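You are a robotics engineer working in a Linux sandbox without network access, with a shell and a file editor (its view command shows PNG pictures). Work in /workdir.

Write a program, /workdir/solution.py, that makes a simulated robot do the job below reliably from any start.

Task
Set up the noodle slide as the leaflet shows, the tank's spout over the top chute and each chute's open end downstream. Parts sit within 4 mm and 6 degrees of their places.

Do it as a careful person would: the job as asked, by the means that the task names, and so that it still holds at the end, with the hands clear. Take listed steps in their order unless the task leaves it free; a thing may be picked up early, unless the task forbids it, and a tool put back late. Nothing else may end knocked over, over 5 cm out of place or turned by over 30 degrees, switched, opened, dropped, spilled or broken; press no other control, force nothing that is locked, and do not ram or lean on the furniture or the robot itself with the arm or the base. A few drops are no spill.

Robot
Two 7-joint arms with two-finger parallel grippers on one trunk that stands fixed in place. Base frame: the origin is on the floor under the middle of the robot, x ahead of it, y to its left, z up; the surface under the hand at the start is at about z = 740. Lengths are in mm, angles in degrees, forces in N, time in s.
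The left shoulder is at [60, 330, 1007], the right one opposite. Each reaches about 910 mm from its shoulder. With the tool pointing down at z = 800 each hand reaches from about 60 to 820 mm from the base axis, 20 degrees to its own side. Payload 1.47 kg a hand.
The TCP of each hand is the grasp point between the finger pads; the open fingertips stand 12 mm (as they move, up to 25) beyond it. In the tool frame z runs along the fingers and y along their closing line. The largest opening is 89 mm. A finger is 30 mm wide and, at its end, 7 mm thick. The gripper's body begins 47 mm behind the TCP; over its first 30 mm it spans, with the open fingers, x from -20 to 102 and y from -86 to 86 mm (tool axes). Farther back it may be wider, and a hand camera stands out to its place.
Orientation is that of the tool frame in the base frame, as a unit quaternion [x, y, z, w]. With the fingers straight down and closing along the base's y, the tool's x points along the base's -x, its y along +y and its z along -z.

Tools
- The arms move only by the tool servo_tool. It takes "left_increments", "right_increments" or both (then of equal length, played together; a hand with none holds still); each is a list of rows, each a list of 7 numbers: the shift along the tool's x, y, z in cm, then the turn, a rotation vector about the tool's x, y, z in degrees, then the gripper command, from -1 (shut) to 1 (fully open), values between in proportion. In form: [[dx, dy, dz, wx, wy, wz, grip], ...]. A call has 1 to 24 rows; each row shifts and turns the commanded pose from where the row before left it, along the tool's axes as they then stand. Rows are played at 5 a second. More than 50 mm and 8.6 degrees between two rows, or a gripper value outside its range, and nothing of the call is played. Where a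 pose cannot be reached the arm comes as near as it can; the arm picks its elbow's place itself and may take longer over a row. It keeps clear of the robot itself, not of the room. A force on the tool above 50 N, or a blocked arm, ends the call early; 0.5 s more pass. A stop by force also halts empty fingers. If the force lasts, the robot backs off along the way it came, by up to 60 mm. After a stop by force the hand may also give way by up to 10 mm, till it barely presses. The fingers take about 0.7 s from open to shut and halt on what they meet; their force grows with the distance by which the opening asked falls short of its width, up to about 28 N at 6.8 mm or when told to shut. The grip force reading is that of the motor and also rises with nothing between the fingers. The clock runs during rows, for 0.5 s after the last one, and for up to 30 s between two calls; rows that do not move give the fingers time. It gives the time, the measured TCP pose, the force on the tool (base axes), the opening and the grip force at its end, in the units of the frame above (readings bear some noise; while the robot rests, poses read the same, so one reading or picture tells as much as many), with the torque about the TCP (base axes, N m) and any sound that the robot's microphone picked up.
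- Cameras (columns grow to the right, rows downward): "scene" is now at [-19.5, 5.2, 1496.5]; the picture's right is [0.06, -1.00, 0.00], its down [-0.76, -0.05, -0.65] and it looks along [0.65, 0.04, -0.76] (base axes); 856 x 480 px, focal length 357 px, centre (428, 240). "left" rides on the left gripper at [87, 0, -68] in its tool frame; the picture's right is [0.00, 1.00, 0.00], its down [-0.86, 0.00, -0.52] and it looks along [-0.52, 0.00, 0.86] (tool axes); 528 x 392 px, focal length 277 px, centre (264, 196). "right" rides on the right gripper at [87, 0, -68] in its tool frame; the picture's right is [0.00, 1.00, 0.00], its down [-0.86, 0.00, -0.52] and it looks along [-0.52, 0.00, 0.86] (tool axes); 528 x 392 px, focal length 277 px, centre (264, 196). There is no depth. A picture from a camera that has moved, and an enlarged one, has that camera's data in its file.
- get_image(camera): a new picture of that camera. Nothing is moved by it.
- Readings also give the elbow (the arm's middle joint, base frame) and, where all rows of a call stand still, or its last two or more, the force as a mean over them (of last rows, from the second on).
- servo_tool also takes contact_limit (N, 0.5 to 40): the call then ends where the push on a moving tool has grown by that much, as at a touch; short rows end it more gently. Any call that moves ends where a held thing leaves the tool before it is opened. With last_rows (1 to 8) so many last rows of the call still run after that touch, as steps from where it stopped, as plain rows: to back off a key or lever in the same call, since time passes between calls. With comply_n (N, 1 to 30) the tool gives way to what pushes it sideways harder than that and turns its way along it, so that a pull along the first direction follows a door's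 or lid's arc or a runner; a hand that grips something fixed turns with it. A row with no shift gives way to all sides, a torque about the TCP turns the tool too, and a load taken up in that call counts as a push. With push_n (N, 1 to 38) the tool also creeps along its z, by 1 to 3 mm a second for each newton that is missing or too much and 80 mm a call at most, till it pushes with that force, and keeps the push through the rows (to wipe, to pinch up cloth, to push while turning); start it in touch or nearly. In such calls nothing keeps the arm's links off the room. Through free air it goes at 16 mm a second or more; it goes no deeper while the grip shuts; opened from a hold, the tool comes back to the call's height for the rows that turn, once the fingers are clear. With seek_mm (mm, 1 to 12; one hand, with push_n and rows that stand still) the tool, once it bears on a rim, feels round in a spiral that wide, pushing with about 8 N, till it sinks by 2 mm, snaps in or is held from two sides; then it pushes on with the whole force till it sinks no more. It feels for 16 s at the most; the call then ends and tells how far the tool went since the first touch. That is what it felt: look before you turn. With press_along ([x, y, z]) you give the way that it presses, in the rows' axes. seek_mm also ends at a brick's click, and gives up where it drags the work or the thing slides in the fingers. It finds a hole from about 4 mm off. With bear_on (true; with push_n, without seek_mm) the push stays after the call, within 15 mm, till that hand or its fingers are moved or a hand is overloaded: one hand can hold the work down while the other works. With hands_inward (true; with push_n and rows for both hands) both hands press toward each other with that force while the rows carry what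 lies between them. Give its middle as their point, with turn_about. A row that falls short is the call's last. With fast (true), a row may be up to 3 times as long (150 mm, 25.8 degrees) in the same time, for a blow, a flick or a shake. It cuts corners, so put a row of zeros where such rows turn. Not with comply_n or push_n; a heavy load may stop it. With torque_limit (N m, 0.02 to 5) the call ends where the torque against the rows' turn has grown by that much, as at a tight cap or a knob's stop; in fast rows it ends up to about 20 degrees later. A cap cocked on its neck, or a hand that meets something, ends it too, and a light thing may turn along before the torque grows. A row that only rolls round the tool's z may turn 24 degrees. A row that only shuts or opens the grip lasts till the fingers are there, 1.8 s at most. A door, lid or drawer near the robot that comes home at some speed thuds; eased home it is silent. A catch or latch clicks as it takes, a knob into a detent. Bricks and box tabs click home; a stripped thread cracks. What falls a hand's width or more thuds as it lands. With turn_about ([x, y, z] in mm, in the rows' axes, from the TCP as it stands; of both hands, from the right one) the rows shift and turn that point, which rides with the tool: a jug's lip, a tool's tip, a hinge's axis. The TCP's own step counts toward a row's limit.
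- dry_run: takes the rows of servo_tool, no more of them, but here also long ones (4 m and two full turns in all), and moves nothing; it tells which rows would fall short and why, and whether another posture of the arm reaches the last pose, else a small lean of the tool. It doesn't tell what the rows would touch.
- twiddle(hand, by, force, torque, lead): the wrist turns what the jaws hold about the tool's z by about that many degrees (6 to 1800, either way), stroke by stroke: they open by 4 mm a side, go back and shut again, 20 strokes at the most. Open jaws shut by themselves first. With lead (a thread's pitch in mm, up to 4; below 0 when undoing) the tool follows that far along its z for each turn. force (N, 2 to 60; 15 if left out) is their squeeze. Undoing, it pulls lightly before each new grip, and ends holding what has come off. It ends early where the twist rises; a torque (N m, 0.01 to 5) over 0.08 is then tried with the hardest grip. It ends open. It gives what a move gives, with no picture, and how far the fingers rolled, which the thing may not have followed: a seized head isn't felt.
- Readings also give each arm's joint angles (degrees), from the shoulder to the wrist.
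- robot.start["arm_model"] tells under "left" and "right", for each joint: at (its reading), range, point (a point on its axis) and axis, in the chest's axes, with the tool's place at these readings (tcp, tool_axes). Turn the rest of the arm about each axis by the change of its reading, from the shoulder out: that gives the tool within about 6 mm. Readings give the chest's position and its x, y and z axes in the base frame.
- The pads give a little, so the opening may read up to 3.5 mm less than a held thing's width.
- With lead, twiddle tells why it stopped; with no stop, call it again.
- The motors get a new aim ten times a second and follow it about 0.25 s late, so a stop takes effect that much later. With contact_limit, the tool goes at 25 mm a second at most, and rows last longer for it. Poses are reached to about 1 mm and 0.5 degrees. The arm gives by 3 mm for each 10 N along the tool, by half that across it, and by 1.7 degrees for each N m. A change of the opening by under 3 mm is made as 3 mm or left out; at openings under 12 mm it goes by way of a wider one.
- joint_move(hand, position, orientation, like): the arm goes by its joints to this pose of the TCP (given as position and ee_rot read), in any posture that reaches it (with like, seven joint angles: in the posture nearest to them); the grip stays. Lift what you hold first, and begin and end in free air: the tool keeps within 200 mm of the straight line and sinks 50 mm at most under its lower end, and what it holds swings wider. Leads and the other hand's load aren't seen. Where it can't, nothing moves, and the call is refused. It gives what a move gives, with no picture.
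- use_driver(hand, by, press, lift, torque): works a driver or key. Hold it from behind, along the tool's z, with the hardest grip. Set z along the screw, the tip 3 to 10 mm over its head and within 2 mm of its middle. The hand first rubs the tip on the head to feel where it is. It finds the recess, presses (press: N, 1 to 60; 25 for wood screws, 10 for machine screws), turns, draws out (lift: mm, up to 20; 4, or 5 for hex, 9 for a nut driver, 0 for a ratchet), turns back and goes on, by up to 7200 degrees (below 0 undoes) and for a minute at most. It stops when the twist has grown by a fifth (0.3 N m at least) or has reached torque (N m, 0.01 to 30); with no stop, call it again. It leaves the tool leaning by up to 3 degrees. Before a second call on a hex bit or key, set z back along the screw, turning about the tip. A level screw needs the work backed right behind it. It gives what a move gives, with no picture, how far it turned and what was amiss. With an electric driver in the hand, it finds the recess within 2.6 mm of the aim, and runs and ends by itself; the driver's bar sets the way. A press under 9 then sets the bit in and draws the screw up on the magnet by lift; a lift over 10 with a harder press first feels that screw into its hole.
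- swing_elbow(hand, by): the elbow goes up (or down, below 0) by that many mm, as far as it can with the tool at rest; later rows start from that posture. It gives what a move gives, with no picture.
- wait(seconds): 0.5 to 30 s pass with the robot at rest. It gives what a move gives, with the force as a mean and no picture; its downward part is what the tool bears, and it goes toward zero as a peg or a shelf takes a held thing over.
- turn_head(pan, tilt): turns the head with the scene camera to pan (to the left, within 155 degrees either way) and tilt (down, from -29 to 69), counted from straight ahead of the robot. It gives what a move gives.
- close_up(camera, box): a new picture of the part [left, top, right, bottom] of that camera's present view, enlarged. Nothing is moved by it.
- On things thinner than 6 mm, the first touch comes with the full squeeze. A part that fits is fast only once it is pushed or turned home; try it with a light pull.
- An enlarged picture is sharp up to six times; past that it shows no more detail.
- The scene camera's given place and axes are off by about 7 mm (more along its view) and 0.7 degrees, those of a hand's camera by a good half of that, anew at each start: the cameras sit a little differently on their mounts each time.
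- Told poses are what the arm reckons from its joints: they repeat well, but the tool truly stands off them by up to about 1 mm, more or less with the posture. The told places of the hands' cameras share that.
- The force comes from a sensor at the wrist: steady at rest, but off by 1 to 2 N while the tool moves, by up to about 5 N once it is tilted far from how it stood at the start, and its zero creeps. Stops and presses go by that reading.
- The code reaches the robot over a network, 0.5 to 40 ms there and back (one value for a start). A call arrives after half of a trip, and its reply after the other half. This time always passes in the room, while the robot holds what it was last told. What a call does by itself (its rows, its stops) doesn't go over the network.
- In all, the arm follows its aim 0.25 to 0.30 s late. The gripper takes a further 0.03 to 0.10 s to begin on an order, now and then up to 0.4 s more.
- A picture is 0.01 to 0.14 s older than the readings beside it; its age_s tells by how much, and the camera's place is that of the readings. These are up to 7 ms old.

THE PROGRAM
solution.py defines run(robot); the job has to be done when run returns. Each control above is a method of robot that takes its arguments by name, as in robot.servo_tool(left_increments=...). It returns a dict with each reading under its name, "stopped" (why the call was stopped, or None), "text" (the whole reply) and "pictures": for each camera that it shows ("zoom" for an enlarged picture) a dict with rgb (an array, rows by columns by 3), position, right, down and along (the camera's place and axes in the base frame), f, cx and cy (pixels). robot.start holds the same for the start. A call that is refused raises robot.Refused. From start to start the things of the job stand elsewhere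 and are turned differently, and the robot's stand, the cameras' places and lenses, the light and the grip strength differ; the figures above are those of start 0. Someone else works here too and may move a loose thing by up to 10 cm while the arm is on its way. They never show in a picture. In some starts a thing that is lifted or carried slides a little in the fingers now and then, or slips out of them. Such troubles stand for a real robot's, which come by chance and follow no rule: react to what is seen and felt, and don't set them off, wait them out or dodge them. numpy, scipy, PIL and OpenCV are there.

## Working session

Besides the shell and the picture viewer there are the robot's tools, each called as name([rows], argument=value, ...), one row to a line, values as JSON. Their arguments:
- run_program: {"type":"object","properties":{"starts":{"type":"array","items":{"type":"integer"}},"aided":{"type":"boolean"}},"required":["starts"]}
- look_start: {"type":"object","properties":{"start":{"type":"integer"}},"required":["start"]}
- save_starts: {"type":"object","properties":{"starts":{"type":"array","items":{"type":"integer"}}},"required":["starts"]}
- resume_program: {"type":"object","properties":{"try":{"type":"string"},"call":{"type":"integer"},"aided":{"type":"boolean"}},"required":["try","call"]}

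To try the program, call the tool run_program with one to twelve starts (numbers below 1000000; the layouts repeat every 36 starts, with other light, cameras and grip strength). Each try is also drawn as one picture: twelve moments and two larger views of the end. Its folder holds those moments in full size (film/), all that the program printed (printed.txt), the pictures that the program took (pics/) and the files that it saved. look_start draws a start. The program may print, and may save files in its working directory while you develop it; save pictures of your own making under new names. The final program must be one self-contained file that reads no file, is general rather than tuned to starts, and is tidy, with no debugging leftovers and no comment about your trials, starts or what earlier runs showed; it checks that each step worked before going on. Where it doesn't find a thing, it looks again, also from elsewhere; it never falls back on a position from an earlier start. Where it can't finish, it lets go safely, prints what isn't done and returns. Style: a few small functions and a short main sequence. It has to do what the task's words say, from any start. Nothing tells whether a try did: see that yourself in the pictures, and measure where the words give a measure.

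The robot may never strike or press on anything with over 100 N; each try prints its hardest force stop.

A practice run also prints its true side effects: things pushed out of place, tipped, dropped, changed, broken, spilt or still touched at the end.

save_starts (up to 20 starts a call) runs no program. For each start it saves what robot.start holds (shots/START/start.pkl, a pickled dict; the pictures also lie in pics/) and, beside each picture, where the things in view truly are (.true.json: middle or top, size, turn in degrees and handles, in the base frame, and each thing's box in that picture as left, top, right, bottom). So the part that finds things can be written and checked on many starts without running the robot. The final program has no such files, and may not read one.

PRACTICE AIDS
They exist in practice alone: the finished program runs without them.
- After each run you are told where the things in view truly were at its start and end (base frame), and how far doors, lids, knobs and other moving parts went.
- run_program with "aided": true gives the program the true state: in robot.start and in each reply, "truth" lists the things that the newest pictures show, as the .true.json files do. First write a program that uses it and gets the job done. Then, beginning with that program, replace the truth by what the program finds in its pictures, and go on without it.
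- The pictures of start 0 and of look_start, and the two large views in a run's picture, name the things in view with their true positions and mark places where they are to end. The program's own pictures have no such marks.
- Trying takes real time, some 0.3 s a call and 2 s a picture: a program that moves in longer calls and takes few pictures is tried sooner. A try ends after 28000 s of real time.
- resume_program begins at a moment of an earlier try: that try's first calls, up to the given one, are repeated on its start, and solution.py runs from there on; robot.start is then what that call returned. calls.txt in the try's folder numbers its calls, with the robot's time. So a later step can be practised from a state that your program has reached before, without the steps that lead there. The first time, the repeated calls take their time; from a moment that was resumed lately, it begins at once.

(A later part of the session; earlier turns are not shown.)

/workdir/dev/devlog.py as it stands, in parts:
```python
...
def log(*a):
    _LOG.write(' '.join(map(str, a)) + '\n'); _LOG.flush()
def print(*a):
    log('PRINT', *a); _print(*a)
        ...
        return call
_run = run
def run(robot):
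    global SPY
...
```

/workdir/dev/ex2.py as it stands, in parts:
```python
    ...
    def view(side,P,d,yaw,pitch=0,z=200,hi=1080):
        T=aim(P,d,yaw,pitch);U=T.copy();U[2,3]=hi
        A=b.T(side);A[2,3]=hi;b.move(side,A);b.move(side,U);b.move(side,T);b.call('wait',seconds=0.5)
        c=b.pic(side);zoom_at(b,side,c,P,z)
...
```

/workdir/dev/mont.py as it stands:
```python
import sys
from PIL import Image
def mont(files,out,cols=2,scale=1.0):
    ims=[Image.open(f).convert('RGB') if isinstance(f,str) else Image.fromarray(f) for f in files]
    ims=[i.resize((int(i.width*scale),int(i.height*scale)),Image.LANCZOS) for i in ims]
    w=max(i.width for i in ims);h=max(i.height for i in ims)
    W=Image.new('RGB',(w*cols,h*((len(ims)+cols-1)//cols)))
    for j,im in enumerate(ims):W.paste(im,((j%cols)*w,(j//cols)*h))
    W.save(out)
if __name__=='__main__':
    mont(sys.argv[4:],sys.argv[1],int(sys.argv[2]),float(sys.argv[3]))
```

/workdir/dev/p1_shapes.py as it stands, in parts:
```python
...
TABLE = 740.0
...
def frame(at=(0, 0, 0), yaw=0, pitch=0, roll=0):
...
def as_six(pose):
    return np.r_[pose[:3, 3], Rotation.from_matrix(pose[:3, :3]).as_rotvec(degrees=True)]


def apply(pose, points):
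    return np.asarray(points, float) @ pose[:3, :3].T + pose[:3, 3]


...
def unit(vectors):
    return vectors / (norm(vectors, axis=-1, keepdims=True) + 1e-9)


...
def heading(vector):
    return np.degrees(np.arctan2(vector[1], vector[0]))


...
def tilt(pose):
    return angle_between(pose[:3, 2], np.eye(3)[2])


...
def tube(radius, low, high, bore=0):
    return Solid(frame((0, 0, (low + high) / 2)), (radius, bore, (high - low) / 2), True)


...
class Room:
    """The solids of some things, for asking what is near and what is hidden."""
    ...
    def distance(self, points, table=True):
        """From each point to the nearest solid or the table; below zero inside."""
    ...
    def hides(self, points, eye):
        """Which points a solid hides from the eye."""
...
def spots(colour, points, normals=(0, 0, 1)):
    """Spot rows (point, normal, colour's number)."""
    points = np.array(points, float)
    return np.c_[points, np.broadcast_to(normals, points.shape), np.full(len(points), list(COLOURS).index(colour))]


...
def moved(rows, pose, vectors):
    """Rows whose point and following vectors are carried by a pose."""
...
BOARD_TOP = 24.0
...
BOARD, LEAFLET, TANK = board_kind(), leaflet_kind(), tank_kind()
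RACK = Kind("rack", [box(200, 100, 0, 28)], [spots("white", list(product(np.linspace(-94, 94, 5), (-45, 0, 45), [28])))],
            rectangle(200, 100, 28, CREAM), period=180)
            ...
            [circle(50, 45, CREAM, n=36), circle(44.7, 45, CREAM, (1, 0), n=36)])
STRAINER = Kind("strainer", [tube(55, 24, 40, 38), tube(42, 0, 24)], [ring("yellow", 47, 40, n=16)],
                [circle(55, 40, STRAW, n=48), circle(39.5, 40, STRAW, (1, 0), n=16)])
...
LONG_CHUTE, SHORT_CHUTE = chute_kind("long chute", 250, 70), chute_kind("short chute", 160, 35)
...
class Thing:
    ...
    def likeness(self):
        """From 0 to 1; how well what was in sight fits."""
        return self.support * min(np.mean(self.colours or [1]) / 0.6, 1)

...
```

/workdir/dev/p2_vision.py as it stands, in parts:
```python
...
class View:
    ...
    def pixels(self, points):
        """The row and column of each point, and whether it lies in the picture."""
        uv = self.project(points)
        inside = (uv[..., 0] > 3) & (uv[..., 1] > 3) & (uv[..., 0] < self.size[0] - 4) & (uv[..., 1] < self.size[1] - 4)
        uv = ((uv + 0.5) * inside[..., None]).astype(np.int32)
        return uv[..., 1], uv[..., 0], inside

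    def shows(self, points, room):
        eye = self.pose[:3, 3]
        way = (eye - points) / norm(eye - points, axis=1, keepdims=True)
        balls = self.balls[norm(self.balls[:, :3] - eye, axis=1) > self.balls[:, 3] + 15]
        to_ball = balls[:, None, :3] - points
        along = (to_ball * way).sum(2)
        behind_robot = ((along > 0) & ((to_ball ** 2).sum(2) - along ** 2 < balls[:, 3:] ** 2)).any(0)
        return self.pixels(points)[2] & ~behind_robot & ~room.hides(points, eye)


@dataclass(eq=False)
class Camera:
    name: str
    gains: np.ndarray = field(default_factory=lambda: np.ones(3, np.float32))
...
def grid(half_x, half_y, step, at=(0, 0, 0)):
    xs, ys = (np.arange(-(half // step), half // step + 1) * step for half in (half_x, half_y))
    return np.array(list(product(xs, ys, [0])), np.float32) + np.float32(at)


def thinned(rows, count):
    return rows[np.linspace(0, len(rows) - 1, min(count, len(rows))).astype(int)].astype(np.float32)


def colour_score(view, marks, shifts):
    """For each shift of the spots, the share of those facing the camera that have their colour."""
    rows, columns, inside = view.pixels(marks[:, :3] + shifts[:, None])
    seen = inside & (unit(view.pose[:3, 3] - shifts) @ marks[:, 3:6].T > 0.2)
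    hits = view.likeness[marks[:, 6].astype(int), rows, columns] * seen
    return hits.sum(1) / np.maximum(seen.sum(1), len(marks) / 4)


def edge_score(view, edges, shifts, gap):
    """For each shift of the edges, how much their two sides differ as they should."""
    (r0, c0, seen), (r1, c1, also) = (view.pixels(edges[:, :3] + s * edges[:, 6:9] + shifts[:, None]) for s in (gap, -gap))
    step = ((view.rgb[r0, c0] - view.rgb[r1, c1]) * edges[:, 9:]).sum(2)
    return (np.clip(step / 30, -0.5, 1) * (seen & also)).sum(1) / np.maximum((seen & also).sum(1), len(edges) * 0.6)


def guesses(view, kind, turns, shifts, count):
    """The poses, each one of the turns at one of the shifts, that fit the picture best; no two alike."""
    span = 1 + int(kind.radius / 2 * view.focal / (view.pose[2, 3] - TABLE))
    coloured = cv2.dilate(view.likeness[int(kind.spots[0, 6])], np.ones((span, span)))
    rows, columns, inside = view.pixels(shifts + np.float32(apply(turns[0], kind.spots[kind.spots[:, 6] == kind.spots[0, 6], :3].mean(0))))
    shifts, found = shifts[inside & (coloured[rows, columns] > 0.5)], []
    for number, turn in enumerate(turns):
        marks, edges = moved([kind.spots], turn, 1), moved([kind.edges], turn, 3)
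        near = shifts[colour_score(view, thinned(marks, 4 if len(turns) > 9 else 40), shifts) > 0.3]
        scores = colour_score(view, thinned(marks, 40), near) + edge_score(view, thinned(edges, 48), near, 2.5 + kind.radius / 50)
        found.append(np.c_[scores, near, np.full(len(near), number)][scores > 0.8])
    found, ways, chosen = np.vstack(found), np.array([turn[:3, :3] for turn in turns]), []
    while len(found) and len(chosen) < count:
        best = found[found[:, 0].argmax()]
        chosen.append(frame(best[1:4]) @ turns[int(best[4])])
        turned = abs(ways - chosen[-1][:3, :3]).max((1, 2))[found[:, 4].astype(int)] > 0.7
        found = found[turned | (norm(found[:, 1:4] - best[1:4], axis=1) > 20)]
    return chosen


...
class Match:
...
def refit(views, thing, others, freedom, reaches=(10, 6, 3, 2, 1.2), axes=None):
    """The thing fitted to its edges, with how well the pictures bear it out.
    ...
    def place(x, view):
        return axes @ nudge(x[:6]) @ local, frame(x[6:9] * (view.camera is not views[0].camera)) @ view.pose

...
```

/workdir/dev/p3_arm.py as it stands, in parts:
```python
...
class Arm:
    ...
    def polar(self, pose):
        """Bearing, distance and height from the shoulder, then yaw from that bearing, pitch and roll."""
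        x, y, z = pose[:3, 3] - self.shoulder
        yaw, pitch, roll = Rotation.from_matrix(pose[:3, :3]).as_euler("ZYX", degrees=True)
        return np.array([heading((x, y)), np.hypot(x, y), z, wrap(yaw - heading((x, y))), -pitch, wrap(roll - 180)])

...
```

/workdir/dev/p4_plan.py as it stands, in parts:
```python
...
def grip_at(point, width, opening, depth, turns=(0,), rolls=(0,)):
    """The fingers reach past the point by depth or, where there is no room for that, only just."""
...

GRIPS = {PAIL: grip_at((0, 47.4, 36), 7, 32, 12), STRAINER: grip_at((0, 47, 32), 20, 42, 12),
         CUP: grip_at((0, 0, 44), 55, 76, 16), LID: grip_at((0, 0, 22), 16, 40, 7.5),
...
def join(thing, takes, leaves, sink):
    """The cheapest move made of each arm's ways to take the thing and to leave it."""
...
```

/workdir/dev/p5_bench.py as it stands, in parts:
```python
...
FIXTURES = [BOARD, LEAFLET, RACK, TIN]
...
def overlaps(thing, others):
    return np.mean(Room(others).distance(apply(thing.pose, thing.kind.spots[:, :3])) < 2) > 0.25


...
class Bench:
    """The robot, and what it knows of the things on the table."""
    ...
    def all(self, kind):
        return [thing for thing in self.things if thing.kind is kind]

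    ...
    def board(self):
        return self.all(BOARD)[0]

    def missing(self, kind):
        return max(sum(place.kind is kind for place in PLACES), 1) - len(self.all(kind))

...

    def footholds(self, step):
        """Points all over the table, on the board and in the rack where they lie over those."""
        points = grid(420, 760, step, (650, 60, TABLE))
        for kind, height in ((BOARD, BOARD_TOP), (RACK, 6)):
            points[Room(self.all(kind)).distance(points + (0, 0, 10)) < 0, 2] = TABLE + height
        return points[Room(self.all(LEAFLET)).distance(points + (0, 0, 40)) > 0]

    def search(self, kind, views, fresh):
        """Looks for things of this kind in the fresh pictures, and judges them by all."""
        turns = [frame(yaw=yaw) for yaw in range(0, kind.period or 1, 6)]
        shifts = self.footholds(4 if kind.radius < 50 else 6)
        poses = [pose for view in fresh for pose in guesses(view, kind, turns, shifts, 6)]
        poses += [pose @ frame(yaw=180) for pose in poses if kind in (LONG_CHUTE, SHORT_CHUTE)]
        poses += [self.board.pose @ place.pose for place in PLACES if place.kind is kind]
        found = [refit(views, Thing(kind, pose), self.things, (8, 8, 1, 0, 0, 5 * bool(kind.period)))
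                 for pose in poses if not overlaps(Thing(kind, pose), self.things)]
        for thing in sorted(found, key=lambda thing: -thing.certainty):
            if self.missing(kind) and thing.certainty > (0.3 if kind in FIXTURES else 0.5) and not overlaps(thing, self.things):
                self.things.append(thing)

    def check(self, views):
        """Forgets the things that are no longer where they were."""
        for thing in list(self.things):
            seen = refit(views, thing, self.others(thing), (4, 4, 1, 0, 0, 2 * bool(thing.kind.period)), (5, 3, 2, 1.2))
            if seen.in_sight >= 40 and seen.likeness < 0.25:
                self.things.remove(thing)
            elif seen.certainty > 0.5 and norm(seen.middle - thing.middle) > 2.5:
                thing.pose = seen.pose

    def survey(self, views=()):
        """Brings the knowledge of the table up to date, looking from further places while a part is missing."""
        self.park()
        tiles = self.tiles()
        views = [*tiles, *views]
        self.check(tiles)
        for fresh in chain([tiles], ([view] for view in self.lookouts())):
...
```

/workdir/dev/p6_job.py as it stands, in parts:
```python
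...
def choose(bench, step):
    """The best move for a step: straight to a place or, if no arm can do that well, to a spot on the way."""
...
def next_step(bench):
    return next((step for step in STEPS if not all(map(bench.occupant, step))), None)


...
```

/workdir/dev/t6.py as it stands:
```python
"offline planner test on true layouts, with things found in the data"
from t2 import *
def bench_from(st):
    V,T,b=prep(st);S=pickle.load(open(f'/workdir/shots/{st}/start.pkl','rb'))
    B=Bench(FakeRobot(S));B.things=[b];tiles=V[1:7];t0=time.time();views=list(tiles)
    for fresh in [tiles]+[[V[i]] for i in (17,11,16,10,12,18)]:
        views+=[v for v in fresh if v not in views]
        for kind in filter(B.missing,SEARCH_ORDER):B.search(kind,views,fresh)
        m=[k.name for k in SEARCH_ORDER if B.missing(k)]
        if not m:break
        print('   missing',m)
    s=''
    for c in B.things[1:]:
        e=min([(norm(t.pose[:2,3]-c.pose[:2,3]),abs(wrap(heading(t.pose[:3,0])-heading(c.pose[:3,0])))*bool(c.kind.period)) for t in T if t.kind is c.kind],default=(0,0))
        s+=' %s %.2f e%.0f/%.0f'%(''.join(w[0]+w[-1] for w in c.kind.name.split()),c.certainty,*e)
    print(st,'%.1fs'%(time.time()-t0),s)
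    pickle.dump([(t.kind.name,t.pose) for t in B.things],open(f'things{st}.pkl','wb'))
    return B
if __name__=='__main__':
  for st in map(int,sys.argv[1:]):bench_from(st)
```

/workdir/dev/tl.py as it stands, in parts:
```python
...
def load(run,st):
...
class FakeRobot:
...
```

```bash
cd /workdir/dev; python3 - <<'E'
s=open('p2_vision.py').read()
a=s.index("def guesses(");b=s.index("@dataclass\nclass Match")
s=s[:a]+'''def guesses(view, kind, turns, shifts, count, gap=5):
    """The poses, each one of the turns at one of the shifts, that fit the picture best; no two alike."""
    span = 1 + int(min(2 * kind.radius, 60) * view.focal / (view.pose[2, 3] - TABLE))
    coloured = cv2.dilate(view.likeness[int(kind.spots[0, 6])], np.ones((span, span)))
    rows, columns, inside = view.pixels(shifts + np.float32(apply(turns[0], (0, 0, kind.spots[0, 2]))))
    shifts, found = shifts[inside & (coloured[rows, columns] > 0.5)], [np.zeros((0, 5))]
    for number, turn in enumerate(turns if len(shifts) else []):
        marks, edges = moved([kind.spots], turn, 1), moved([kind.edges], turn, 3)
        colours = colour_score(view, thinned(marks, 6 if len(shifts) * len(turns) > 50000 else 40), shifts)
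        near = shifts[colours > 0.45]
        scores = colours[colours > 0.45] / 2 + edge_score(view, thinned(edges, 16 if gap > 4 else 70), near, gap)
        found.append(np.c_[scores, near, np.full(len(near), number)][scores > 0.55])
    found, ways, chosen = np.vstack(found), np.array([turn[:3, :3] for turn in turns]), []
    while len(found) and len(chosen) < count:
        best = found[found[:, 0].argmax()]
        chosen.append(frame(best[1:4]) @ turns[int(best[4])])
        turned = abs(ways - chosen[-1][:3, :3]).max((1, 2))[found[:, 4].astype(int)] > 0.7
        found = found[turned | (norm(found[:, 1:4] - best[1:4], axis=1) > max(20, kind.radius / 3))]
    return chosen


'''+s[b:]
open('p2_vision.py','w').write(s)
s=open('p5_bench.py').read()
a=s.index("    def footholds(");b=s.index("    def check(")
s=s[:a]+'''    def footholds(self, step):
        """Free points all over the table; on the board and in the rack where they lie over those."""
        points = grid(420, 760, step, (650, 60, TABLE))
        for thing in self.things:
            near = np.flatnonzero(abs(points[:, :2] - thing.pose[:2, 3]).max(1) < thing.kind.radius)
            inside = near[Room([thing]).distance(points[near] * (1, 1, 0) + (0, 0, TABLE + 22), table=False) < 4]
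            if thing.kind in (BOARD, RACK):
                points[inside, 2] += BOARD_TOP if thing.kind is BOARD else 6
            else:
                points = np.delete(points, inside, axis=0)
        return points

    def candidates(self, kind, view, shifts):
        turns = [frame(yaw=yaw) for yaw in range(0, kind.period or 1, 6)]
        for pose in guesses(view, kind, turns, shifts, 5, 3 if kind.radius < 50 else 5):
            if kind in (LONG_CHUTE, SHORT_CHUTE):
                fine = [frame(yaw=heading(pose[:3, 0]) + yaw + flip) for yaw in (-3, -1.5, 0, 1.5, 3) for flip in (0, 180)]
                yield from guesses(view, kind, fine, np.float32(apply(pose, grid(45, 4, 2))), 2, 2.5)
            else:
                yield pose

    def search(self, kind, views, fresh):
        """Looks for missing things of this kind in the fresh pictures, and judges them by all."""
        while self.missing(kind):
            shifts = self.footholds(4 if kind.radius < 50 else 6)
            poses = [pose for view in fresh for pose in self.candidates(kind, view, shifts)]
            poses += [board.pose @ place.pose for board in self.all(BOARD) for place in PLACES if place.kind is kind]
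            found = [refit(views, Thing(kind, pose), self.things, (8, 8, 1, 0, 0, 5 * bool(kind.period)), (8, 4, 2, 1.2))
                     for pose in poses if not overlaps(Thing(kind, pose), self.things)]
            best = max((thing for thing in found if not overlaps(thing, self.things)), key=lambda t: t.certainty, default=None)
            if best is None or best.certainty < (0.3 if kind in FIXTURES else 0.5):
                return
            self.things.append(best)

'''+s[b:]
open('p5_bench.py','w').write(s)
E
python3 -m cProfile -s tottime t6.py 4 > o1.txt 2>&1 & python3 t6.py 5 6 > o2.txt 2>&1; wait; head -30 o1.txt | cut -c1-400; cat o2.txt
```

```text
   missing ['short post']
4 26.2s  lt 0.71 e0/0 rk 0.76 e0/0 tn 0.86 e0/0 lgce 0.97 e2/0 lgce 0.95 e2/0 stce 0.94 e2/0 pl 1.00 e1/0 sr 0.95 e2/0 cp 0.97 e0/0 cp 0.96 e1/0 ltpt 0.75 e1/0 lgpt 0.84 e0/0 lgpt 0.79 e1/0 mmpt 0.87 e2/0 mmpt 0.83 e1/0 stpt 0.66 e1/0 tk 0.97 e1/2 ld 1.00 e0/0 stpt 0.66 e2/0
         4929747 function calls (4914631 primitive calls) in 27.620 seconds

   Ordered by: internal time

   ncalls  tottime  percall  cumtime  percall filename:lineno(function)
   212399    5.511    0.000    5.511    0.000 {method 'reduce' of 'numpy.ufunc' objects}
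    64255    4.388    0.000    4.534    0.000 p2_vision.py:23(project)
     2957    2.569    0.001    6.929    0.002 p2_vision.py:94(edge_score)
     2957    1.872    0.001    4.758    0.002 p2_vision.py:86(colour_score)
    17335    1.201    0.000    5.310    0.000 p2_vision.py:28(pixels)
     5594    1.144    0.000    1.144    0.000 {method 'sort' of 'numpy.ndarray' objects}
     5594    0.964    0.000    7.194    0.001 p2_vision.py:35(shows)
     8871    0.904    0.000    3.522    0.000 p2_vision.py:96(<genexpr>)
    11188    0.629    0.000    1.518    0.000 p1_shapes.py:132(through_circle)
    52894    0.600    0.000    0.600    0.000 {built-in method numpy.array}
     5293    0.533    0.000    1.411    0.000 p2_vision.py:132(search)
     5594    0.480    0.000    4.326    0.001 p1_shapes.py:125(hides)
      205    0.425    0.002    0.425    0.002 {dilate}
      205    0.308    0.002   13.107    0.064 p2_vision.py:101(guesses)
      443    0.237    0.001    3.410    0.008 p2_vision.py:168(solve)
      700    0.230    0.000    0.230    0.000 p2_vision.py:69(<genexpr>)
    45022    0.222    0.000    0.463    0.000 _linalg.py:557(inv)
    50438    0.215    0.000    0.226    0.000 p1_shapes.py:40(apply)
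    44616    0.212    0.000    0.212    0.000 {Rodrigues}
   295019    0.195    0.000    0.195    0.000 {method 'astype' of 'numpy.ndarray' objects}
    41630    0.189    0.000    0.633    0.000 _linalg.py:2623(norm)
    35572    0.182    0.000    0.689    0.000 p2_vision.py:203(place)
     5293    0.169    0.000    0.169    0.000 {remap}
5 25.0s  lt 0.66 e0/0 rk 0.85 e0/0 tn 0.92 e0/0 lgce 1.00 e2/0 lgce 0.90 e1/0 stce 0.93 e0/0 pl 0.99 e2/0 sr 0.95 e3/0 cp 0.91 e1/0 cp 0.91 e1/0 ltpt 0.80 e1/0 lgpt 0.91 e1/0 lgpt 0.88 e1/0 mmpt 0.85 e1/0 mmpt 0.84 e1/0 stpt 0.79 e2/0 stpt 0.66 e2/0 tk 0.96 e2/1 ld 1.00 e0/0
6 23.8s  lt 0.82 e0/0 rk 0.89 e0/0 tn 0.81 e0/0 lgce 0.95 e3/0 lgce 0.95 e3/0 stce 0.95 e3/0 pl 1.00 e2/0 sr 0.97 e3/0 cp 0.92 e1/0 cp 0.89 e1/0 ltpt 0.81 e1/0 lgpt 0.87 e1/0 lgpt 0.72 e1/0 mmpt 0.83 e0/0 mmpt 0.79 e0/0 stpt 0.69 e1/0 stpt 0.69 e0/0 tk 0.95 e1/2 ld 1.00 e0/0
```

```bash
cd /workdir/dev; python3 - <<'E'
s=open('p2_vision.py').read()
a=s.index("    def shows(");b=s.index("@dataclass(eq=False)\nclass Camera")
s=s[:a]+'''    def shows(self, points, room):
        """Which points lie in the picture with neither a thing nor the robot before them."""
        eye, shown = self.pose[:3, 3], self.pixels(points)[2]
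        if shown.any():
            points, balls = points[shown], self.balls[norm(self.balls[:, :3] - eye, axis=1) > self.balls[:, 3] + 15]
            to_ball = balls[:, None, :3] - points
            along = (to_ball * unit(eye - points)).sum(2)
            behind_robot = ((along > 0) & ((to_ball ** 2).sum(2) - along ** 2 < balls[:, 3:] ** 2)).any(0)
            shown[shown] = ~behind_robot & ~room.hides(points, eye)
        return shown


'''+s[b:]
open('p2_vision.py','w').write(s)
E
cat > t7.py <<'E'
"offline planner test"
from tl import *
KINDS={k.name:k for k in SEARCH_ORDER}
def world(st):
    S=pickle.load(open(f'/workdir/shots/{st}/start.pkl','rb'));B=Bench(FakeRobot(S))
    B.things=[Thing(KINDS[n],p) for n,p in pickle.load(open(f'things{st}.pkl','rb'))];B.ground=[t.pose[:2,3] for t in B.things];return B
def plan_all(B):
    s=''
    for _ in range(25):
        step=next_step(B)
        if not step:break
        t0=time.time()
        try:m=choose(B,step)
        except Trouble as e:s+=' !!%s'%e;break
        a,b=m.arm.polar(m.take),m.arm.polar(m.leave)
        goal=m.leave@inv(m.take)@m.thing.pose
        s+=' %s%s:%s c%.0f(p%.0f %.0f>%.0f)'%('' if m.sink else 'RELAY ',''.join(w[0]+w[-1] for w in m.thing.kind.name.split()),m.arm.side[0],m.cost,a[4],a[3],b[3])
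        m.thing.pose=goal
    return s
if __name__=='__main__':
  for st in map(int,sys.argv[1:]):
    t0=time.time();s=plan_all(world(st));print(st,'%.0fs'%(time.time()-t0),s)
E
(python3 t6.py 0 1 2 3 ; python3 t7.py 0 1 2 3 4) > o1.txt 2>&1 & (python3 t6.py 7 8 9;python3 t7.py 5 6 7 8 9) > o2.txt 2>&1; wait; cat o1.txt o2.txt
```

```text
   missing ['tank']
   missing ['tank']
   missing ['tank']
   missing ['tank']
0 19.9s  lt 0.98 e0/0 rk 0.86 e0/0 tn 0.83 e0/0 lgce 0.99 e1/0 lgce 0.90 e2/0 stce 0.94 e1/0 pl 0.99 e2/0 sr 0.87 e4/0 cp 0.93 e2/0 cp 0.92 e2/0 ltpt 0.75 e1/0 lgpt 0.90 e0/0 lgpt 0.84 e0/0 mmpt 0.86 e1/0 mmpt 0.84 e1/0 stpt 0.74 e1/0 stpt 0.74 e2/0 ld 1.00 e0/0 tk 0.86 e2/0
   missing ['short post']
1 19.8s  lt 0.96 e0/0 rk 0.88 e0/0 tn 0.93 e0/0 lgce 0.96 e2/1 lgce 0.96 e2/1 stce 0.97 e2/0 pl 1.00 e0/0 sr 0.92 e2/0 cp 0.94 e1/0 cp 0.92 e0/0 ltpt 0.80 e1/0 lgpt 0.89 e0/0 lgpt 0.86 e0/0 mmpt 0.88 e1/0 mmpt 0.81 e2/0 stpt 0.62 e2/0 tk 0.95 e1/3 ld 1.00 e0/0 stpt 0.64 e2/0
2 21.0s  lt 0.46 e0/0 rk 0.75 e0/0 tn 0.97 e0/0 lgce 0.97 e1/1 lgce 0.95 e1/0 stce 1.00 e3/1 pl 1.00 e1/0 sr 0.91 e3/0 cp 0.92 e1/0 cp 0.92 e2/0 ltpt 0.84 e2/0 lgpt 0.86 e1/0 lgpt 0.86 e1/0 mmpt 0.90 e1/0 mmpt 0.77 e1/0 stpt 0.78 e1/0 stpt 0.78 e2/0 tk 0.96 e3/2 ld 1.00 e0/0
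3 20.7s  lt 0.94 e0/0 rk 0.82 e0/0 tn 0.81 e0/0 lgce 0.96 e2/1 lgce 0.95 e3/1 stce 0.99 e4/1 pl 0.99 e3/0 sr 0.93 e7/0 cp 0.94 e5/0 cp 0.93 e5/0 ltpt 0.84 e4/0 lgpt 0.90 e4/0 lgpt 0.90 e3/0 mmpt 0.89 e4/0 mmpt 0.81 e3/0 stpt 0.80 e3/0 stpt 0.75 e7/0 tk 0.97 e6/3 ld 1.00 e0/0
0 8s  pl:r c8(p-0 -2>46) sr:r c49(p-0 -24>46) cp:r c6(p-0 -7>43) cp:r c2(p-0 -7>34) stpt:r c1(p-0 -7>6) mmpt:r c24(p12 78>-3) mmpt:r c25(p12 13>-5) lgpt:r c28(p12 52>-7) lgpt:r c31(p25 -79>-2) ltpt:r c35(p38 1>8) stpt:r c37(p12 -0>84) lgce:l c11(p-0 -107>-49) stce:l c15(p12 66>42) lgce:l c39(p-0 -86>-59) tk:l c5(p-0 20>-73) RELAY ld:r c47(p-0 4>39) ld:l c15(p-0 2>2)
1 11s  pl:r c5(p-0 5>-3) sr:r c45(p-0 -7>-3) cp:r c2(p-0 3>42) cp:r c2(p-0 -7>33) stpt:r c5(p12 -3>5) ltpt:r c16(p25 5>6) mmpt:r c9(p-0 -52>-3) mmpt:r c6(p-0 4>-5) lgpt:r c16(p12 61>-3) lgpt:r c8(p-0 -3>7) stpt:r c46(p25 -2>37) lgce:l c15(p-0 10>-48) stce:l c18(p12 -24>44) lgce:l c21(p-15 6>123) RELAY tk:l c52(p25 5>4) tk:l c8(p-0 79>-86) ld:l c61(p12 1>4)
2 8s  pl:r c6(p-0 -2>24) sr:r c48(p-0 34>40) cp:r c2(p-0 -0>37) cp:r c2(p-0 3>27) stpt:r c0(p-0 -6>-1) stpt:l c19(p-0 7>-32) mmpt:r c18(p12 81>6) mmpt:r c21(p12 32>3) ltpt:r c22(p25 3>2) lgpt:r c21(p25 -65>7) lgpt:r c4(p12 -1>2) lgce:l c3(p-0 0>-56) stce:l c10(p12 14>37) lgce:l c30(p-15 7>116) tk:l c12(p-0 70>-93) ld:r c88(p38 1>2)
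3 9s  pl:l c1(p-0 -3>4) sr:r c54(p12 1>17) cp:r c6(p-0 -4>29) cp:r c1(p-0 -7>19) stpt:r c1(p-0 7>3) stpt:l c23(p-0 2>-38) mmpt:r c20(p12 88>-3) mmpt:r c20(p12 23>-7) lgpt:r c19(p-0 65>-6) lgpt:r c16(p25 1>-0) ltpt:r c34(p38 -5>-5) lgce:l c3(p-0 -3>-60) stce:l c35(p-30 0>-146) lgce:l c11(p-0 -21>111) tk:l c1(p-0 0>-10) ld:l c100(p38 -23>5)
4 12s  pl:l c1(p-0 -3>-4) sr:r c52(p25 13>1) cp:r c0(p-0 0>2) cp:r c4(p-0 -7>-18) stpt:r c8(p-0 4>4) ltpt:r c15(p25 4>-2) mmpt:r c14(p-0 -69>-6) mmpt:r c13(p-0 -14>4) lgpt:r c9(p-0 40>-7) lgpt:r c8(p-0 -0>-1) stpt:r c34(p12 -3>-16) lgce:l c31(p-15 145>19) stce:l c4(p-0 -30>-56) lgce:l c2(p-0 -12>30) tk:l c27(p25 -87>39) ld:r c64(p25 -5>-2)
7 22.0s  lt 0.66 e0/0 rk 0.84 e0/0 tn 0.81 e0/0 lgce 0.84 e15/176 lgce 0.72 e25/174 stce 0.99 e2/0 pl 1.00 e2/0 sr 0.95 e4/0 cp 1.00 e1/0 cp 0.97 e2/0 ltpt 0.82 e2/0 lgpt 0.90 e1/0 lgpt 0.88 e1/0 mmpt 0.94 e1/0 mmpt 0.87 e2/0 stpt 0.79 e3/0 stpt 0.75 e2/0 tk 0.97 e2/2 ld 1.00 e0/0
8 21.3s  lt 0.42 e0/0 rk 0.64 e0/0 tn 0.94 e0/0 lgce 0.96 e2/0 lgce 0.95 e1/0 stce 0.97 e2/0 pl 0.92 e3/0 sr 0.91 e2/0 cp 0.94 e2/0 cp 0.93 e1/0 ltpt 0.84 e3/0 lgpt 0.87 e3/0 lgpt 0.84 e3/0 mmpt 0.84 e3/0 mmpt 0.74 e3/0 stpt 0.69 e2/0 stpt 0.65 e2/0 tk 0.83 e1/1 ld 1.00 e0/0
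9 18.1s  lt 0.88 e0/0 rk 0.72 e0/0 tn 0.92 e0/0 lgce 0.97 e1/0 lgce 0.96 e1/1 stce 0.94 e0/0 pl 1.00 e2/0 sr 0.97 e5/0 cp 0.91 e2/0 cp 0.83 e2/0 ltpt 0.82 e1/0 lgpt 0.89 e2/0 lgpt 0.84 e1/0 mmpt 0.87 e0/0 mmpt 0.84 e0/0 stpt 0.70 e2/0 stpt 0.67 e2/0 tk 0.90 e3/2 ld 1.00 e0/0
5 9s  pl:l c4(p-0 30>-5) sr:r c56(p25 -3>-2) cp:l c0(p-0 -5>-3) cp:r c1(p-0 5>13) stpt:r c1(p-0 3>-3) mmpt:r c23(p12 67>7) mmpt:r c22(p12 2>2) lgpt:r c28(p12 42>4) stpt:r c29(p-0 4>64) lgpt:r c36(p25 -89>-4) ltpt:l c36(p38 -3>-2) lgce:l c6(p-0 -29>-70) stce:l c10(p-0 -108>26) lgce:l c11(p-0 -1>103) tk:l c6(p-0 -33>88) ld:l c37(p-0 4>-2)
6 9s  pl:l c8(p-0 21>2) sr:r c48(p-0 18>6) cp:r c2(p-0 -2>35) cp:r c5(p-0 -3>26) stpt:r c0(p-0 1>-3) ltpt:r c17(p25 0>0) mmpt:r c9(p-0 -57>5) mmpt:r c6(p-0 -2>2) lgpt:r c15(p-0 51>1) lgpt:r c11(p12 -4>6) stpt:r c36(p-0 1>75) lgce:l c7(p-0 -1>-50) stce:l c19(p-0 121>42) lgce:l c14(p-0 -3>120) tk:l c3(p-0 -20>30) ld:r c86(p38 -75>0)
7 9s  pl:r c1(p-0 -3>0) sr:r c41(p-0 3>0) cp:l c7(p-0 7>-9) cp:r c14(p12 11>8) stpt:r c15(p25 -3>-4) ltpt:r c9(p-0 -5>-4) lgpt:r c25(p-0 45>7) stpt:r c30(p-0 -1>61) mmpt:r c26(p25 73>2) lgpt:r c20(p12 5>3) mmpt:l c18(p25 4>4) lgce:l c6(p-0 -25>-90) stce:l c2(p-0 -36>-12) lgce:l c6(p-0 -4>94) tk:l c8(p-0 -92>54) ld:r c14(p-0 2>-4)
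8 11s  pl:r c12(p-0 55>1) sr:r c49(p-0 1>1) cp:r c8(p-0 -5>31) cp:r c7(p-15 1>22) stpt:r c1(p-0 -5>7) ltpt:r c18(p12 1>-3) mmpt:r c9(p-0 -56>3) mmpt:r c6(p-0 -2>-1) lgpt:r c10(p-0 50>2) lgpt:r c6(p-0 -4>-2) stpt:r c25(p-0 3>70) lgce:l c5(p-0 -1>-46) stce:l c24(p-0 9>-135) lgce:l c15(p-0 1>123) tk:l c6(p-0 -58>62) ld:l c19(p-0 -1>2)
9 5s  pl:l c4(p-0 56>3) sr:r c64(p25 3>10) cp:l c3(p-0 0>1) cp:r c13(p12 6>26) mmpt:r c34(p12 69>0) mmpt:r c33(p25 20>3) lgpt:r c47(p25 60>-0) stpt:r c18(p25 -2>-34) ltpt:l c75(p55 -5>3) lgpt:r c64(p55 3>6) stpt:r c49(p25 4>32) lgce:l c6(p-0 -19>-67) stce:l c17(p12 -45>28) lgce:l c44(p12 -9>-73) tk:l c18(p12 70>3) ld:l c54(p25 -1>3)
```

```bash
cd /workdir/dev; python3 - <<'E'
s=open('p5_bench.py').read()
s=s.replace("for pose in guesses(view, kind, turns, shifts, 5, 3 if kind.radius < 50 else 5):","for pose in guesses(view, kind, turns, shifts, 8 if kind.period else 5, 3 if kind.radius < 50 else 5):")
s=s.replace("for yaw in (-3, -1.5, 0, 1.5, 3) for flip in (0, 180)]","for yaw in range(-6, 7, 2) for flip in (0, 180)]").replace("grid(45, 4, 2)","grid(45, 7.5, 2.5)")
open('p5_bench.py','w').write(s)
s=open('p1_shapes.py').read()
s=s.replace("[tube(55, 24, 40, 38), tube(42, 0, 24)]","[tube(55, 24, 40, 38), tube(42, 8, 24, 36), tube(30, 0, 8)]")
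open('p1_shapes.py','w').write(s)
s=open('p4_plan.py').read()
s=s.replace("grip_at((0, 47, 32), 20, 42, 12)","grip_at((0, 46, 33), 19, 42, 11)")
open('p4_plan.py','w').write(s)
s=open('devlog.py').read()
s=s.replace("_run = run\n",'''import sys
_refit = refit
def refit(views, thing, others, freedom, *a, **k):
    r = _refit(views, thing, others, freedom, *a, **k)
    who = sys._getframe(1).f_code.co_name
    if who not in ('search', '<listcomp>', '<genexpr>') and not (who == 'check' and r.likeness > .5 and norm(r.middle - thing.middle) < 2):
        ax = a[1] if len(a) > 1 else frame(thing.middle)
        log('    FIT', who, thing.kind.name, 'sup %.2f n%d' % (r.support, r.in_sight), np.round(r.colours, 1), 'd', as_six(inv(ax) @ r.pose @ inv(thing.pose) @ ax), 'at', r.pose[:3, 3].round(1), 'tilt %.1f' % tilt(r.pose))
    return r
_choose = choose
def choose(bench, step):
    global BENCH
    BENCH = bench
    m = _choose(bench, step)
    STATES.append((len(SPY.calls), [(t.kind.name, t.pose) for t in bench.things], {c.name: (c.gains, c.error) for c in [bench.camera] + [a.camera for a in bench.arms.values()]}))
    log('MOVE', m.thing.kind.name, m.arm.side, 'cost %.0f' % m.cost, 'sink', m.sink, m.arm.polar(m.take).round(), m.arm.polar(m.leave).round(), 'cpu %.0f' % time.process_time())
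    return m
STATES = []
_run = run
''').replace("        pickle.dump([(","        pickle.dump(STATES, open('states.pkl', 'wb'))\n        pickle.dump([(")
open('devlog.py','w').write(s)
E
cat > mk.sh <<'E'
cd /workdir/dev; cat p[0-9]_*.py $1 > ../solution.py; python3 -c "
import os;os.chdir('/tmp');exec(open('/workdir/solution.py').read())"
E
sh mk.sh devlog.py; python3 t6.py 7
```

```text
7 23.3s  lt 0.66 e0/0 rk 0.84 e0/0 tn 0.81 e0/0 lgce 0.78 e9/176 lgce 0.73 e25/174 stce 0.99 e2/0 pl 1.00 e2/0 sr 0.95 e4/0 cp 1.00 e1/0 cp 0.97 e2/0 ltpt 0.82 e2/0 lgpt 0.90 e1/0 lgpt 0.88 e1/0 mmpt 0.94 e1/0 mmpt 0.87 e2/0 stpt 0.79 e3/0 stpt 0.75 e2/0 tk 0.97 e2/2 ld 1.00 e0/0
```

run_program(starts=[0,2,4,9], aided=true)

```text
start 0: the program ran to its end; ended at 875 s after 863 calls; force stops 0; side effects: none; picture: runs/009_start0/film.png
truly, at the start (base frame, mm): noodle slide board middle [580.0, 82.0, 754.0], turned -82.0 degrees; short bamboo post middle [706.0, -416.0, 784.0], turned 63.0 degrees; short bamboo post middle [751.0, -139.0, 784.0], turned 142.0 degrees; medium bamboo post middle [635.0, -306.0, 812.0], turned -95.0 degrees; medium bamboo post middle [631.0, -356.0, 812.0], turned -95.0 degrees; long bamboo post middle [693.0, -236.0, 834.0], turned -95.0 degrees; long bamboo post middle [689.0, -286.0, 834.0], turned -95.0 degrees; longest bamboo post middle [685.0, -336.0, 855.0], turned -95.0 degrees; long bamboo chute middle [778.0, 443.0, 766.0], turned -77.0 degrees; short bamboo chute middle [536.0, 504.0, 765.0], turned -94.0 degrees; long bamboo chute middle [447.0, 436.0, 766.0], turned 88.0 degrees; catch pail middle [539.0, -235.0, 762.0], turned -89.0 degrees; woven strainer middle [528.0, -423.0, 760.0], turned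 7.0 degrees; dipping cup middle [437.0, -181.0, 765.0], turned 80.0 degrees; dipping cup middle [425.0, -284.0, 765.0], turned 149.0 degrees; bamboo water tank middle [643.0, 546.0, 775.0], turned 40.0 degrees
truly, at the end (base frame, mm): noodle slide board middle [580.0, 82.0, 754.0], turned -82.0 degrees; short bamboo post middle [706.0, -416.0, 784.0], turned 63.0 degrees; short bamboo post middle [751.0, -139.0, 784.0], turned 142.0 degrees; medium bamboo post middle [635.0, -306.0, 812.0], turned -95.0 degrees; medium bamboo post middle [631.0, -356.0, 812.0], turned -95.0 degrees; long bamboo post middle [693.0, -236.0, 834.0], turned -95.0 degrees; long bamboo post middle [689.0, -286.0, 834.0], turned -95.0 degrees; longest bamboo post middle [685.0, -336.0, 855.0], turned -95.0 degrees; long bamboo chute middle [778.0, 443.0, 766.0], turned -77.0 degrees; short bamboo chute middle [536.0, 504.0, 765.0], turned -94.0 degrees; long bamboo chute middle [447.0, 436.0, 766.0], turned 88.0 degrees; catch pail middle [517.0, 193.0, 786.0], turned -24.0 degrees; woven strainer middle [518.0, 193.0, 803.0], turned 65.0 degrees; dipping cup middle [437.0, -181.0, 765.0], turned 80.0 degrees; dipping cup middle [425.0, -284.0, 765.0], turned 149.0 degrees; bamboo water tank middle [643.0, 546.0, 775.0], turned 40.0 degrees
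not in place: strainer
not in place: cup
not in place: cup
not in place: short post
not in place: short post
not in place: longest post
not in place: medium post
not in place: medium post
not in place: long post
not in place: long post
not in place: long chute
not in place: short chute
not in place: long chute
not in place: tank
not in place: lid

start 2: the program ran to its end; ended at 981 s after 916 calls; force stops 0; side effects: none; picture: runs/009_start2/film.png
truly, at the start (base frame, mm): noodle slide board middle [577.0, 47.0, 754.0], turned -91.0 degrees; short bamboo post middle [410.0, 61.0, 784.0], turned 153.0 degrees; short bamboo post middle [460.0, -508.0, 784.0], turned 64.0 degrees; medium bamboo post middle [701.0, -347.0, 812.0], turned -87.0 degrees; medium bamboo post middle [703.0, -397.0, 812.0], turned -87.0 degrees; long bamboo post middle [749.0, -270.0, 834.0], turned -87.0 degrees; long bamboo post middle [751.0, -320.0, 834.0], turned -87.0 degrees; longest bamboo post middle [754.0, -369.0, 855.0], turned -87.0 degrees; long bamboo chute middle [561.0, 283.0, 766.0], turned -178.0 degrees; short bamboo chute middle [570.0, 571.0, 765.0], turned -140.0 degrees; long bamboo chute middle [496.0, 403.0, 766.0], turned -170.0 degrees; catch pail middle [538.0, -233.0, 762.0], turned -83.0 degrees; woven strainer middle [580.0, -408.0, 760.0], turned -91.0 degrees; dipping cup middle [401.0, -161.0, 765.0], turned 77.0 degrees; dipping cup middle [410.0, -329.0, 765.0], turned 42.0 degrees; bamboo water tank middle [682.0, 435.0, 775.0], turned 91.0 degrees
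truly, at the end (base frame, mm): noodle slide board middle [577.0, 47.0, 754.0], turned -91.0 degrees; short bamboo post middle [410.0, 61.0, 784.0], turned 153.0 degrees; short bamboo post middle [460.0, -508.0, 784.0], turned 64.0 degrees; long bamboo post middle [749.0, -270.0, 834.0], turned -87.0 degrees; longest bamboo post middle [754.0, -369.0, 855.0], turned -87.0 degrees; long bamboo chute middle [561.0, 283.0, 766.0], turned -178.0 degrees; short bamboo chute middle [570.0, 571.0, 765.0], turned -140.0 degrees; long bamboo chute middle [496.0, 403.0, 766.0], turned -170.0 degrees; catch pail middle [532.0, 166.0, 786.0], turned -51.0 degrees; woven strainer middle [534.0, 167.0, 803.0], turned -103.0 degrees; dipping cup middle [401.0, -161.0, 765.0], turned 77.0 degrees; dipping cup middle [410.0, -329.0, 765.0], turned 42.0 degrees; bamboo water tank middle [682.0, 435.0, 775.0], turned 91.0 degrees; tank lid middle [439.0, -438.0, 754.0], turned 69.0 degrees
not in place: strainer
not in place: cup
not in place: cup
not in place: short post
not in place: short post
not in place: longest post
not in place: medium post
not in place: medium post
not in place: long post
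not in place: long post
not in place: long chute
not in place: short chute
not in place: long chute
not in place: tank
not in place: lid

start 4: the program ran to its end; ended at 196 s after 102 calls; force stops 0; side effects: none; picture: runs/009_start4/film.png
truly, at the start (base frame, mm): noodle slide board middle [531.0, 94.0, 754.0], turned 177.0 degrees; short bamboo post middle [714.0, -203.0, 784.0], turned 25.0 degrees; short bamboo post middle [724.0, -110.0, 784.0], turned -176.0 degrees; medium bamboo post middle [581.0, -197.0, 812.0], turned -90.0 degrees; medium bamboo post middle [581.0, -247.0, 812.0], turned -90.0 degrees; long bamboo post middle [634.0, -122.0, 834.0], turned -90.0 degrees; long bamboo post middle [633.0, -172.0, 834.0], turned -90.0 degrees; longest bamboo post middle [633.0, -222.0, 855.0], turned -90.0 degrees; long bamboo chute middle [471.0, 329.0, 766.0], turned 145.0 degrees; short bamboo chute middle [440.0, 550.0, 765.0], turned 180.0 degrees; long bamboo chute middle [552.0, 474.0, 766.0], turned -176.0 degrees; catch pail middle [480.0, -116.0, 762.0], turned -76.0 degrees; woven strainer middle [562.0, -358.0, 760.0], turned -161.0 degrees; dipping cup middle [367.0, -98.0, 765.0], turned -73.0 degrees; dipping cup middle [360.0, -251.0, 765.0], turned -174.0 degrees; bamboo water tank middle [590.0, 587.0, 775.0], turned 100.0 degrees
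truly, at the end (base frame, mm): noodle slide board middle [531.0, 94.0, 754.0], turned 177.0 degrees; short bamboo post middle [714.0, -203.0, 784.0], turned 25.0 degrees; short bamboo post middle [724.0, -110.0, 784.0], turned -176.0 degrees; medium bamboo post middle [581.0, -197.0, 812.0], turned -90.0 degrees; medium bamboo post middle [581.0, -247.0, 812.0], turned -90.0 degrees; long bamboo post middle [634.0, -122.0, 834.0], turned -90.0 degrees; long bamboo post middle [633.0, -172.0, 834.0], turned -90.0 degrees; longest bamboo post middle [633.0, -222.0, 855.0], turned -90.0 degrees; long bamboo chute middle [471.0, 329.0, 766.0], turned 145.0 degrees; short bamboo chute middle [440.0, 550.0, 765.0], turned 180.0 degrees; long bamboo chute middle [552.0, 474.0, 766.0], turned -176.0 degrees; catch pail middle [480.0, -116.0, 762.0], turned -76.0 degrees; woven strainer middle [562.0, -358.0, 760.0], turned -161.0 degrees; dipping cup middle [367.0, -98.0, 765.0], turned -73.0 degrees; dipping cup middle [360.0, -251.0, 765.0], turned -174.0 degrees; bamboo water tank middle [590.0, 587.0, 775.0], turned 100.0 degrees
Traceback (most recent call last):
  File "solution.py", line 1270, in run
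    _run(SPY)
    ~~~~^^^^^
  File "solution.py", line 1194, in run
    bench.survey()
    ~~~~~~~~~~~~^^
  File "solution.py", line 1045, in survey
    raise Trouble("the board is not to be found")
<run_path>.Trouble: the board is not to be found

start 9: the program ran to its end; ended at 896 s after 860 calls; force stops 0; side effects: none; picture: runs/009_start9/film.png
truly, at the start (base frame, mm): noodle slide board middle [666.0, 135.0, 754.0], turned -90.0 degrees; short bamboo post middle [831.0, -179.0, 784.0], turned 2.0 degrees; short bamboo post middle [814.0, -99.0, 784.0], turned 173.0 degrees; medium bamboo post middle [684.0, -216.0, 812.0], turned -90.0 degrees; medium bamboo post middle [684.0, -266.0, 812.0], turned -90.0 degrees; long bamboo post middle [737.0, -141.0, 834.0], turned -90.0 degrees; long bamboo post middle [737.0, -191.0, 834.0], turned -90.0 degrees; longest bamboo post middle [736.0, -241.0, 855.0], turned -90.0 degrees; long bamboo chute middle [650.0, 402.0, 766.0], turned -2.0 degrees; short bamboo chute middle [485.0, 626.0, 765.0], turned 170.0 degrees; long bamboo chute middle [574.0, 486.0, 766.0], turned 178.0 degrees; catch pail middle [582.0, -154.0, 762.0], turned -87.0 degrees; woven strainer middle [712.0, -411.0, 760.0], turned 133.0 degrees; dipping cup middle [472.0, -85.0, 765.0], turned 109.0 degrees; dipping cup middle [525.0, -256.0, 765.0], turned 82.0 degrees; bamboo water tank middle [639.0, 594.0, 775.0], turned 7.0 degrees
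truly, at the end (base frame, mm): noodle slide board middle [666.0, 135.0, 754.0], turned -90.0 degrees; short bamboo post middle [831.0, -179.0, 784.0], turned 2.0 degrees; short bamboo post middle [814.0, -99.0, 784.0], turned 173.0 degrees; medium bamboo post middle [684.0, -216.0, 812.0], turned -90.0 degrees; medium bamboo post middle [684.0, -266.0, 812.0], turned -90.0 degrees; long bamboo post middle [737.0, -141.0, 834.0], turned -90.0 degrees; long bamboo post middle [737.0, -191.0, 834.0], turned -90.0 degrees; longest bamboo post middle [736.0, -241.0, 855.0], turned -90.0 degrees; long bamboo chute middle [650.0, 402.0, 766.0], turned -2.0 degrees; short bamboo chute middle [485.0, 626.0, 765.0], turned 170.0 degrees; long bamboo chute middle [574.0, 486.0, 766.0], turned 178.0 degrees; catch pail middle [619.0, 254.0, 786.0], turned -105.0 degrees; woven strainer middle [620.0, 256.0, 803.0], turned 141.0 degrees; dipping cup middle [472.0, -85.0, 765.0], turned 109.0 degrees; dipping cup middle [525.0, -256.0, 765.0], turned 82.0 degrees; bamboo water tank middle [639.0, 594.0, 775.0], turned 7.0 degrees
not in place: strainer
not in place: cup
not in place: cup
not in place: short post
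not in place: short post
not in place: longest post
not in place: medium post
not in place: medium post
not in place: long post
not in place: long post
not in place: long chute
not in place: short chute
not in place: long chute
not in place: tank
not in place: lid
```

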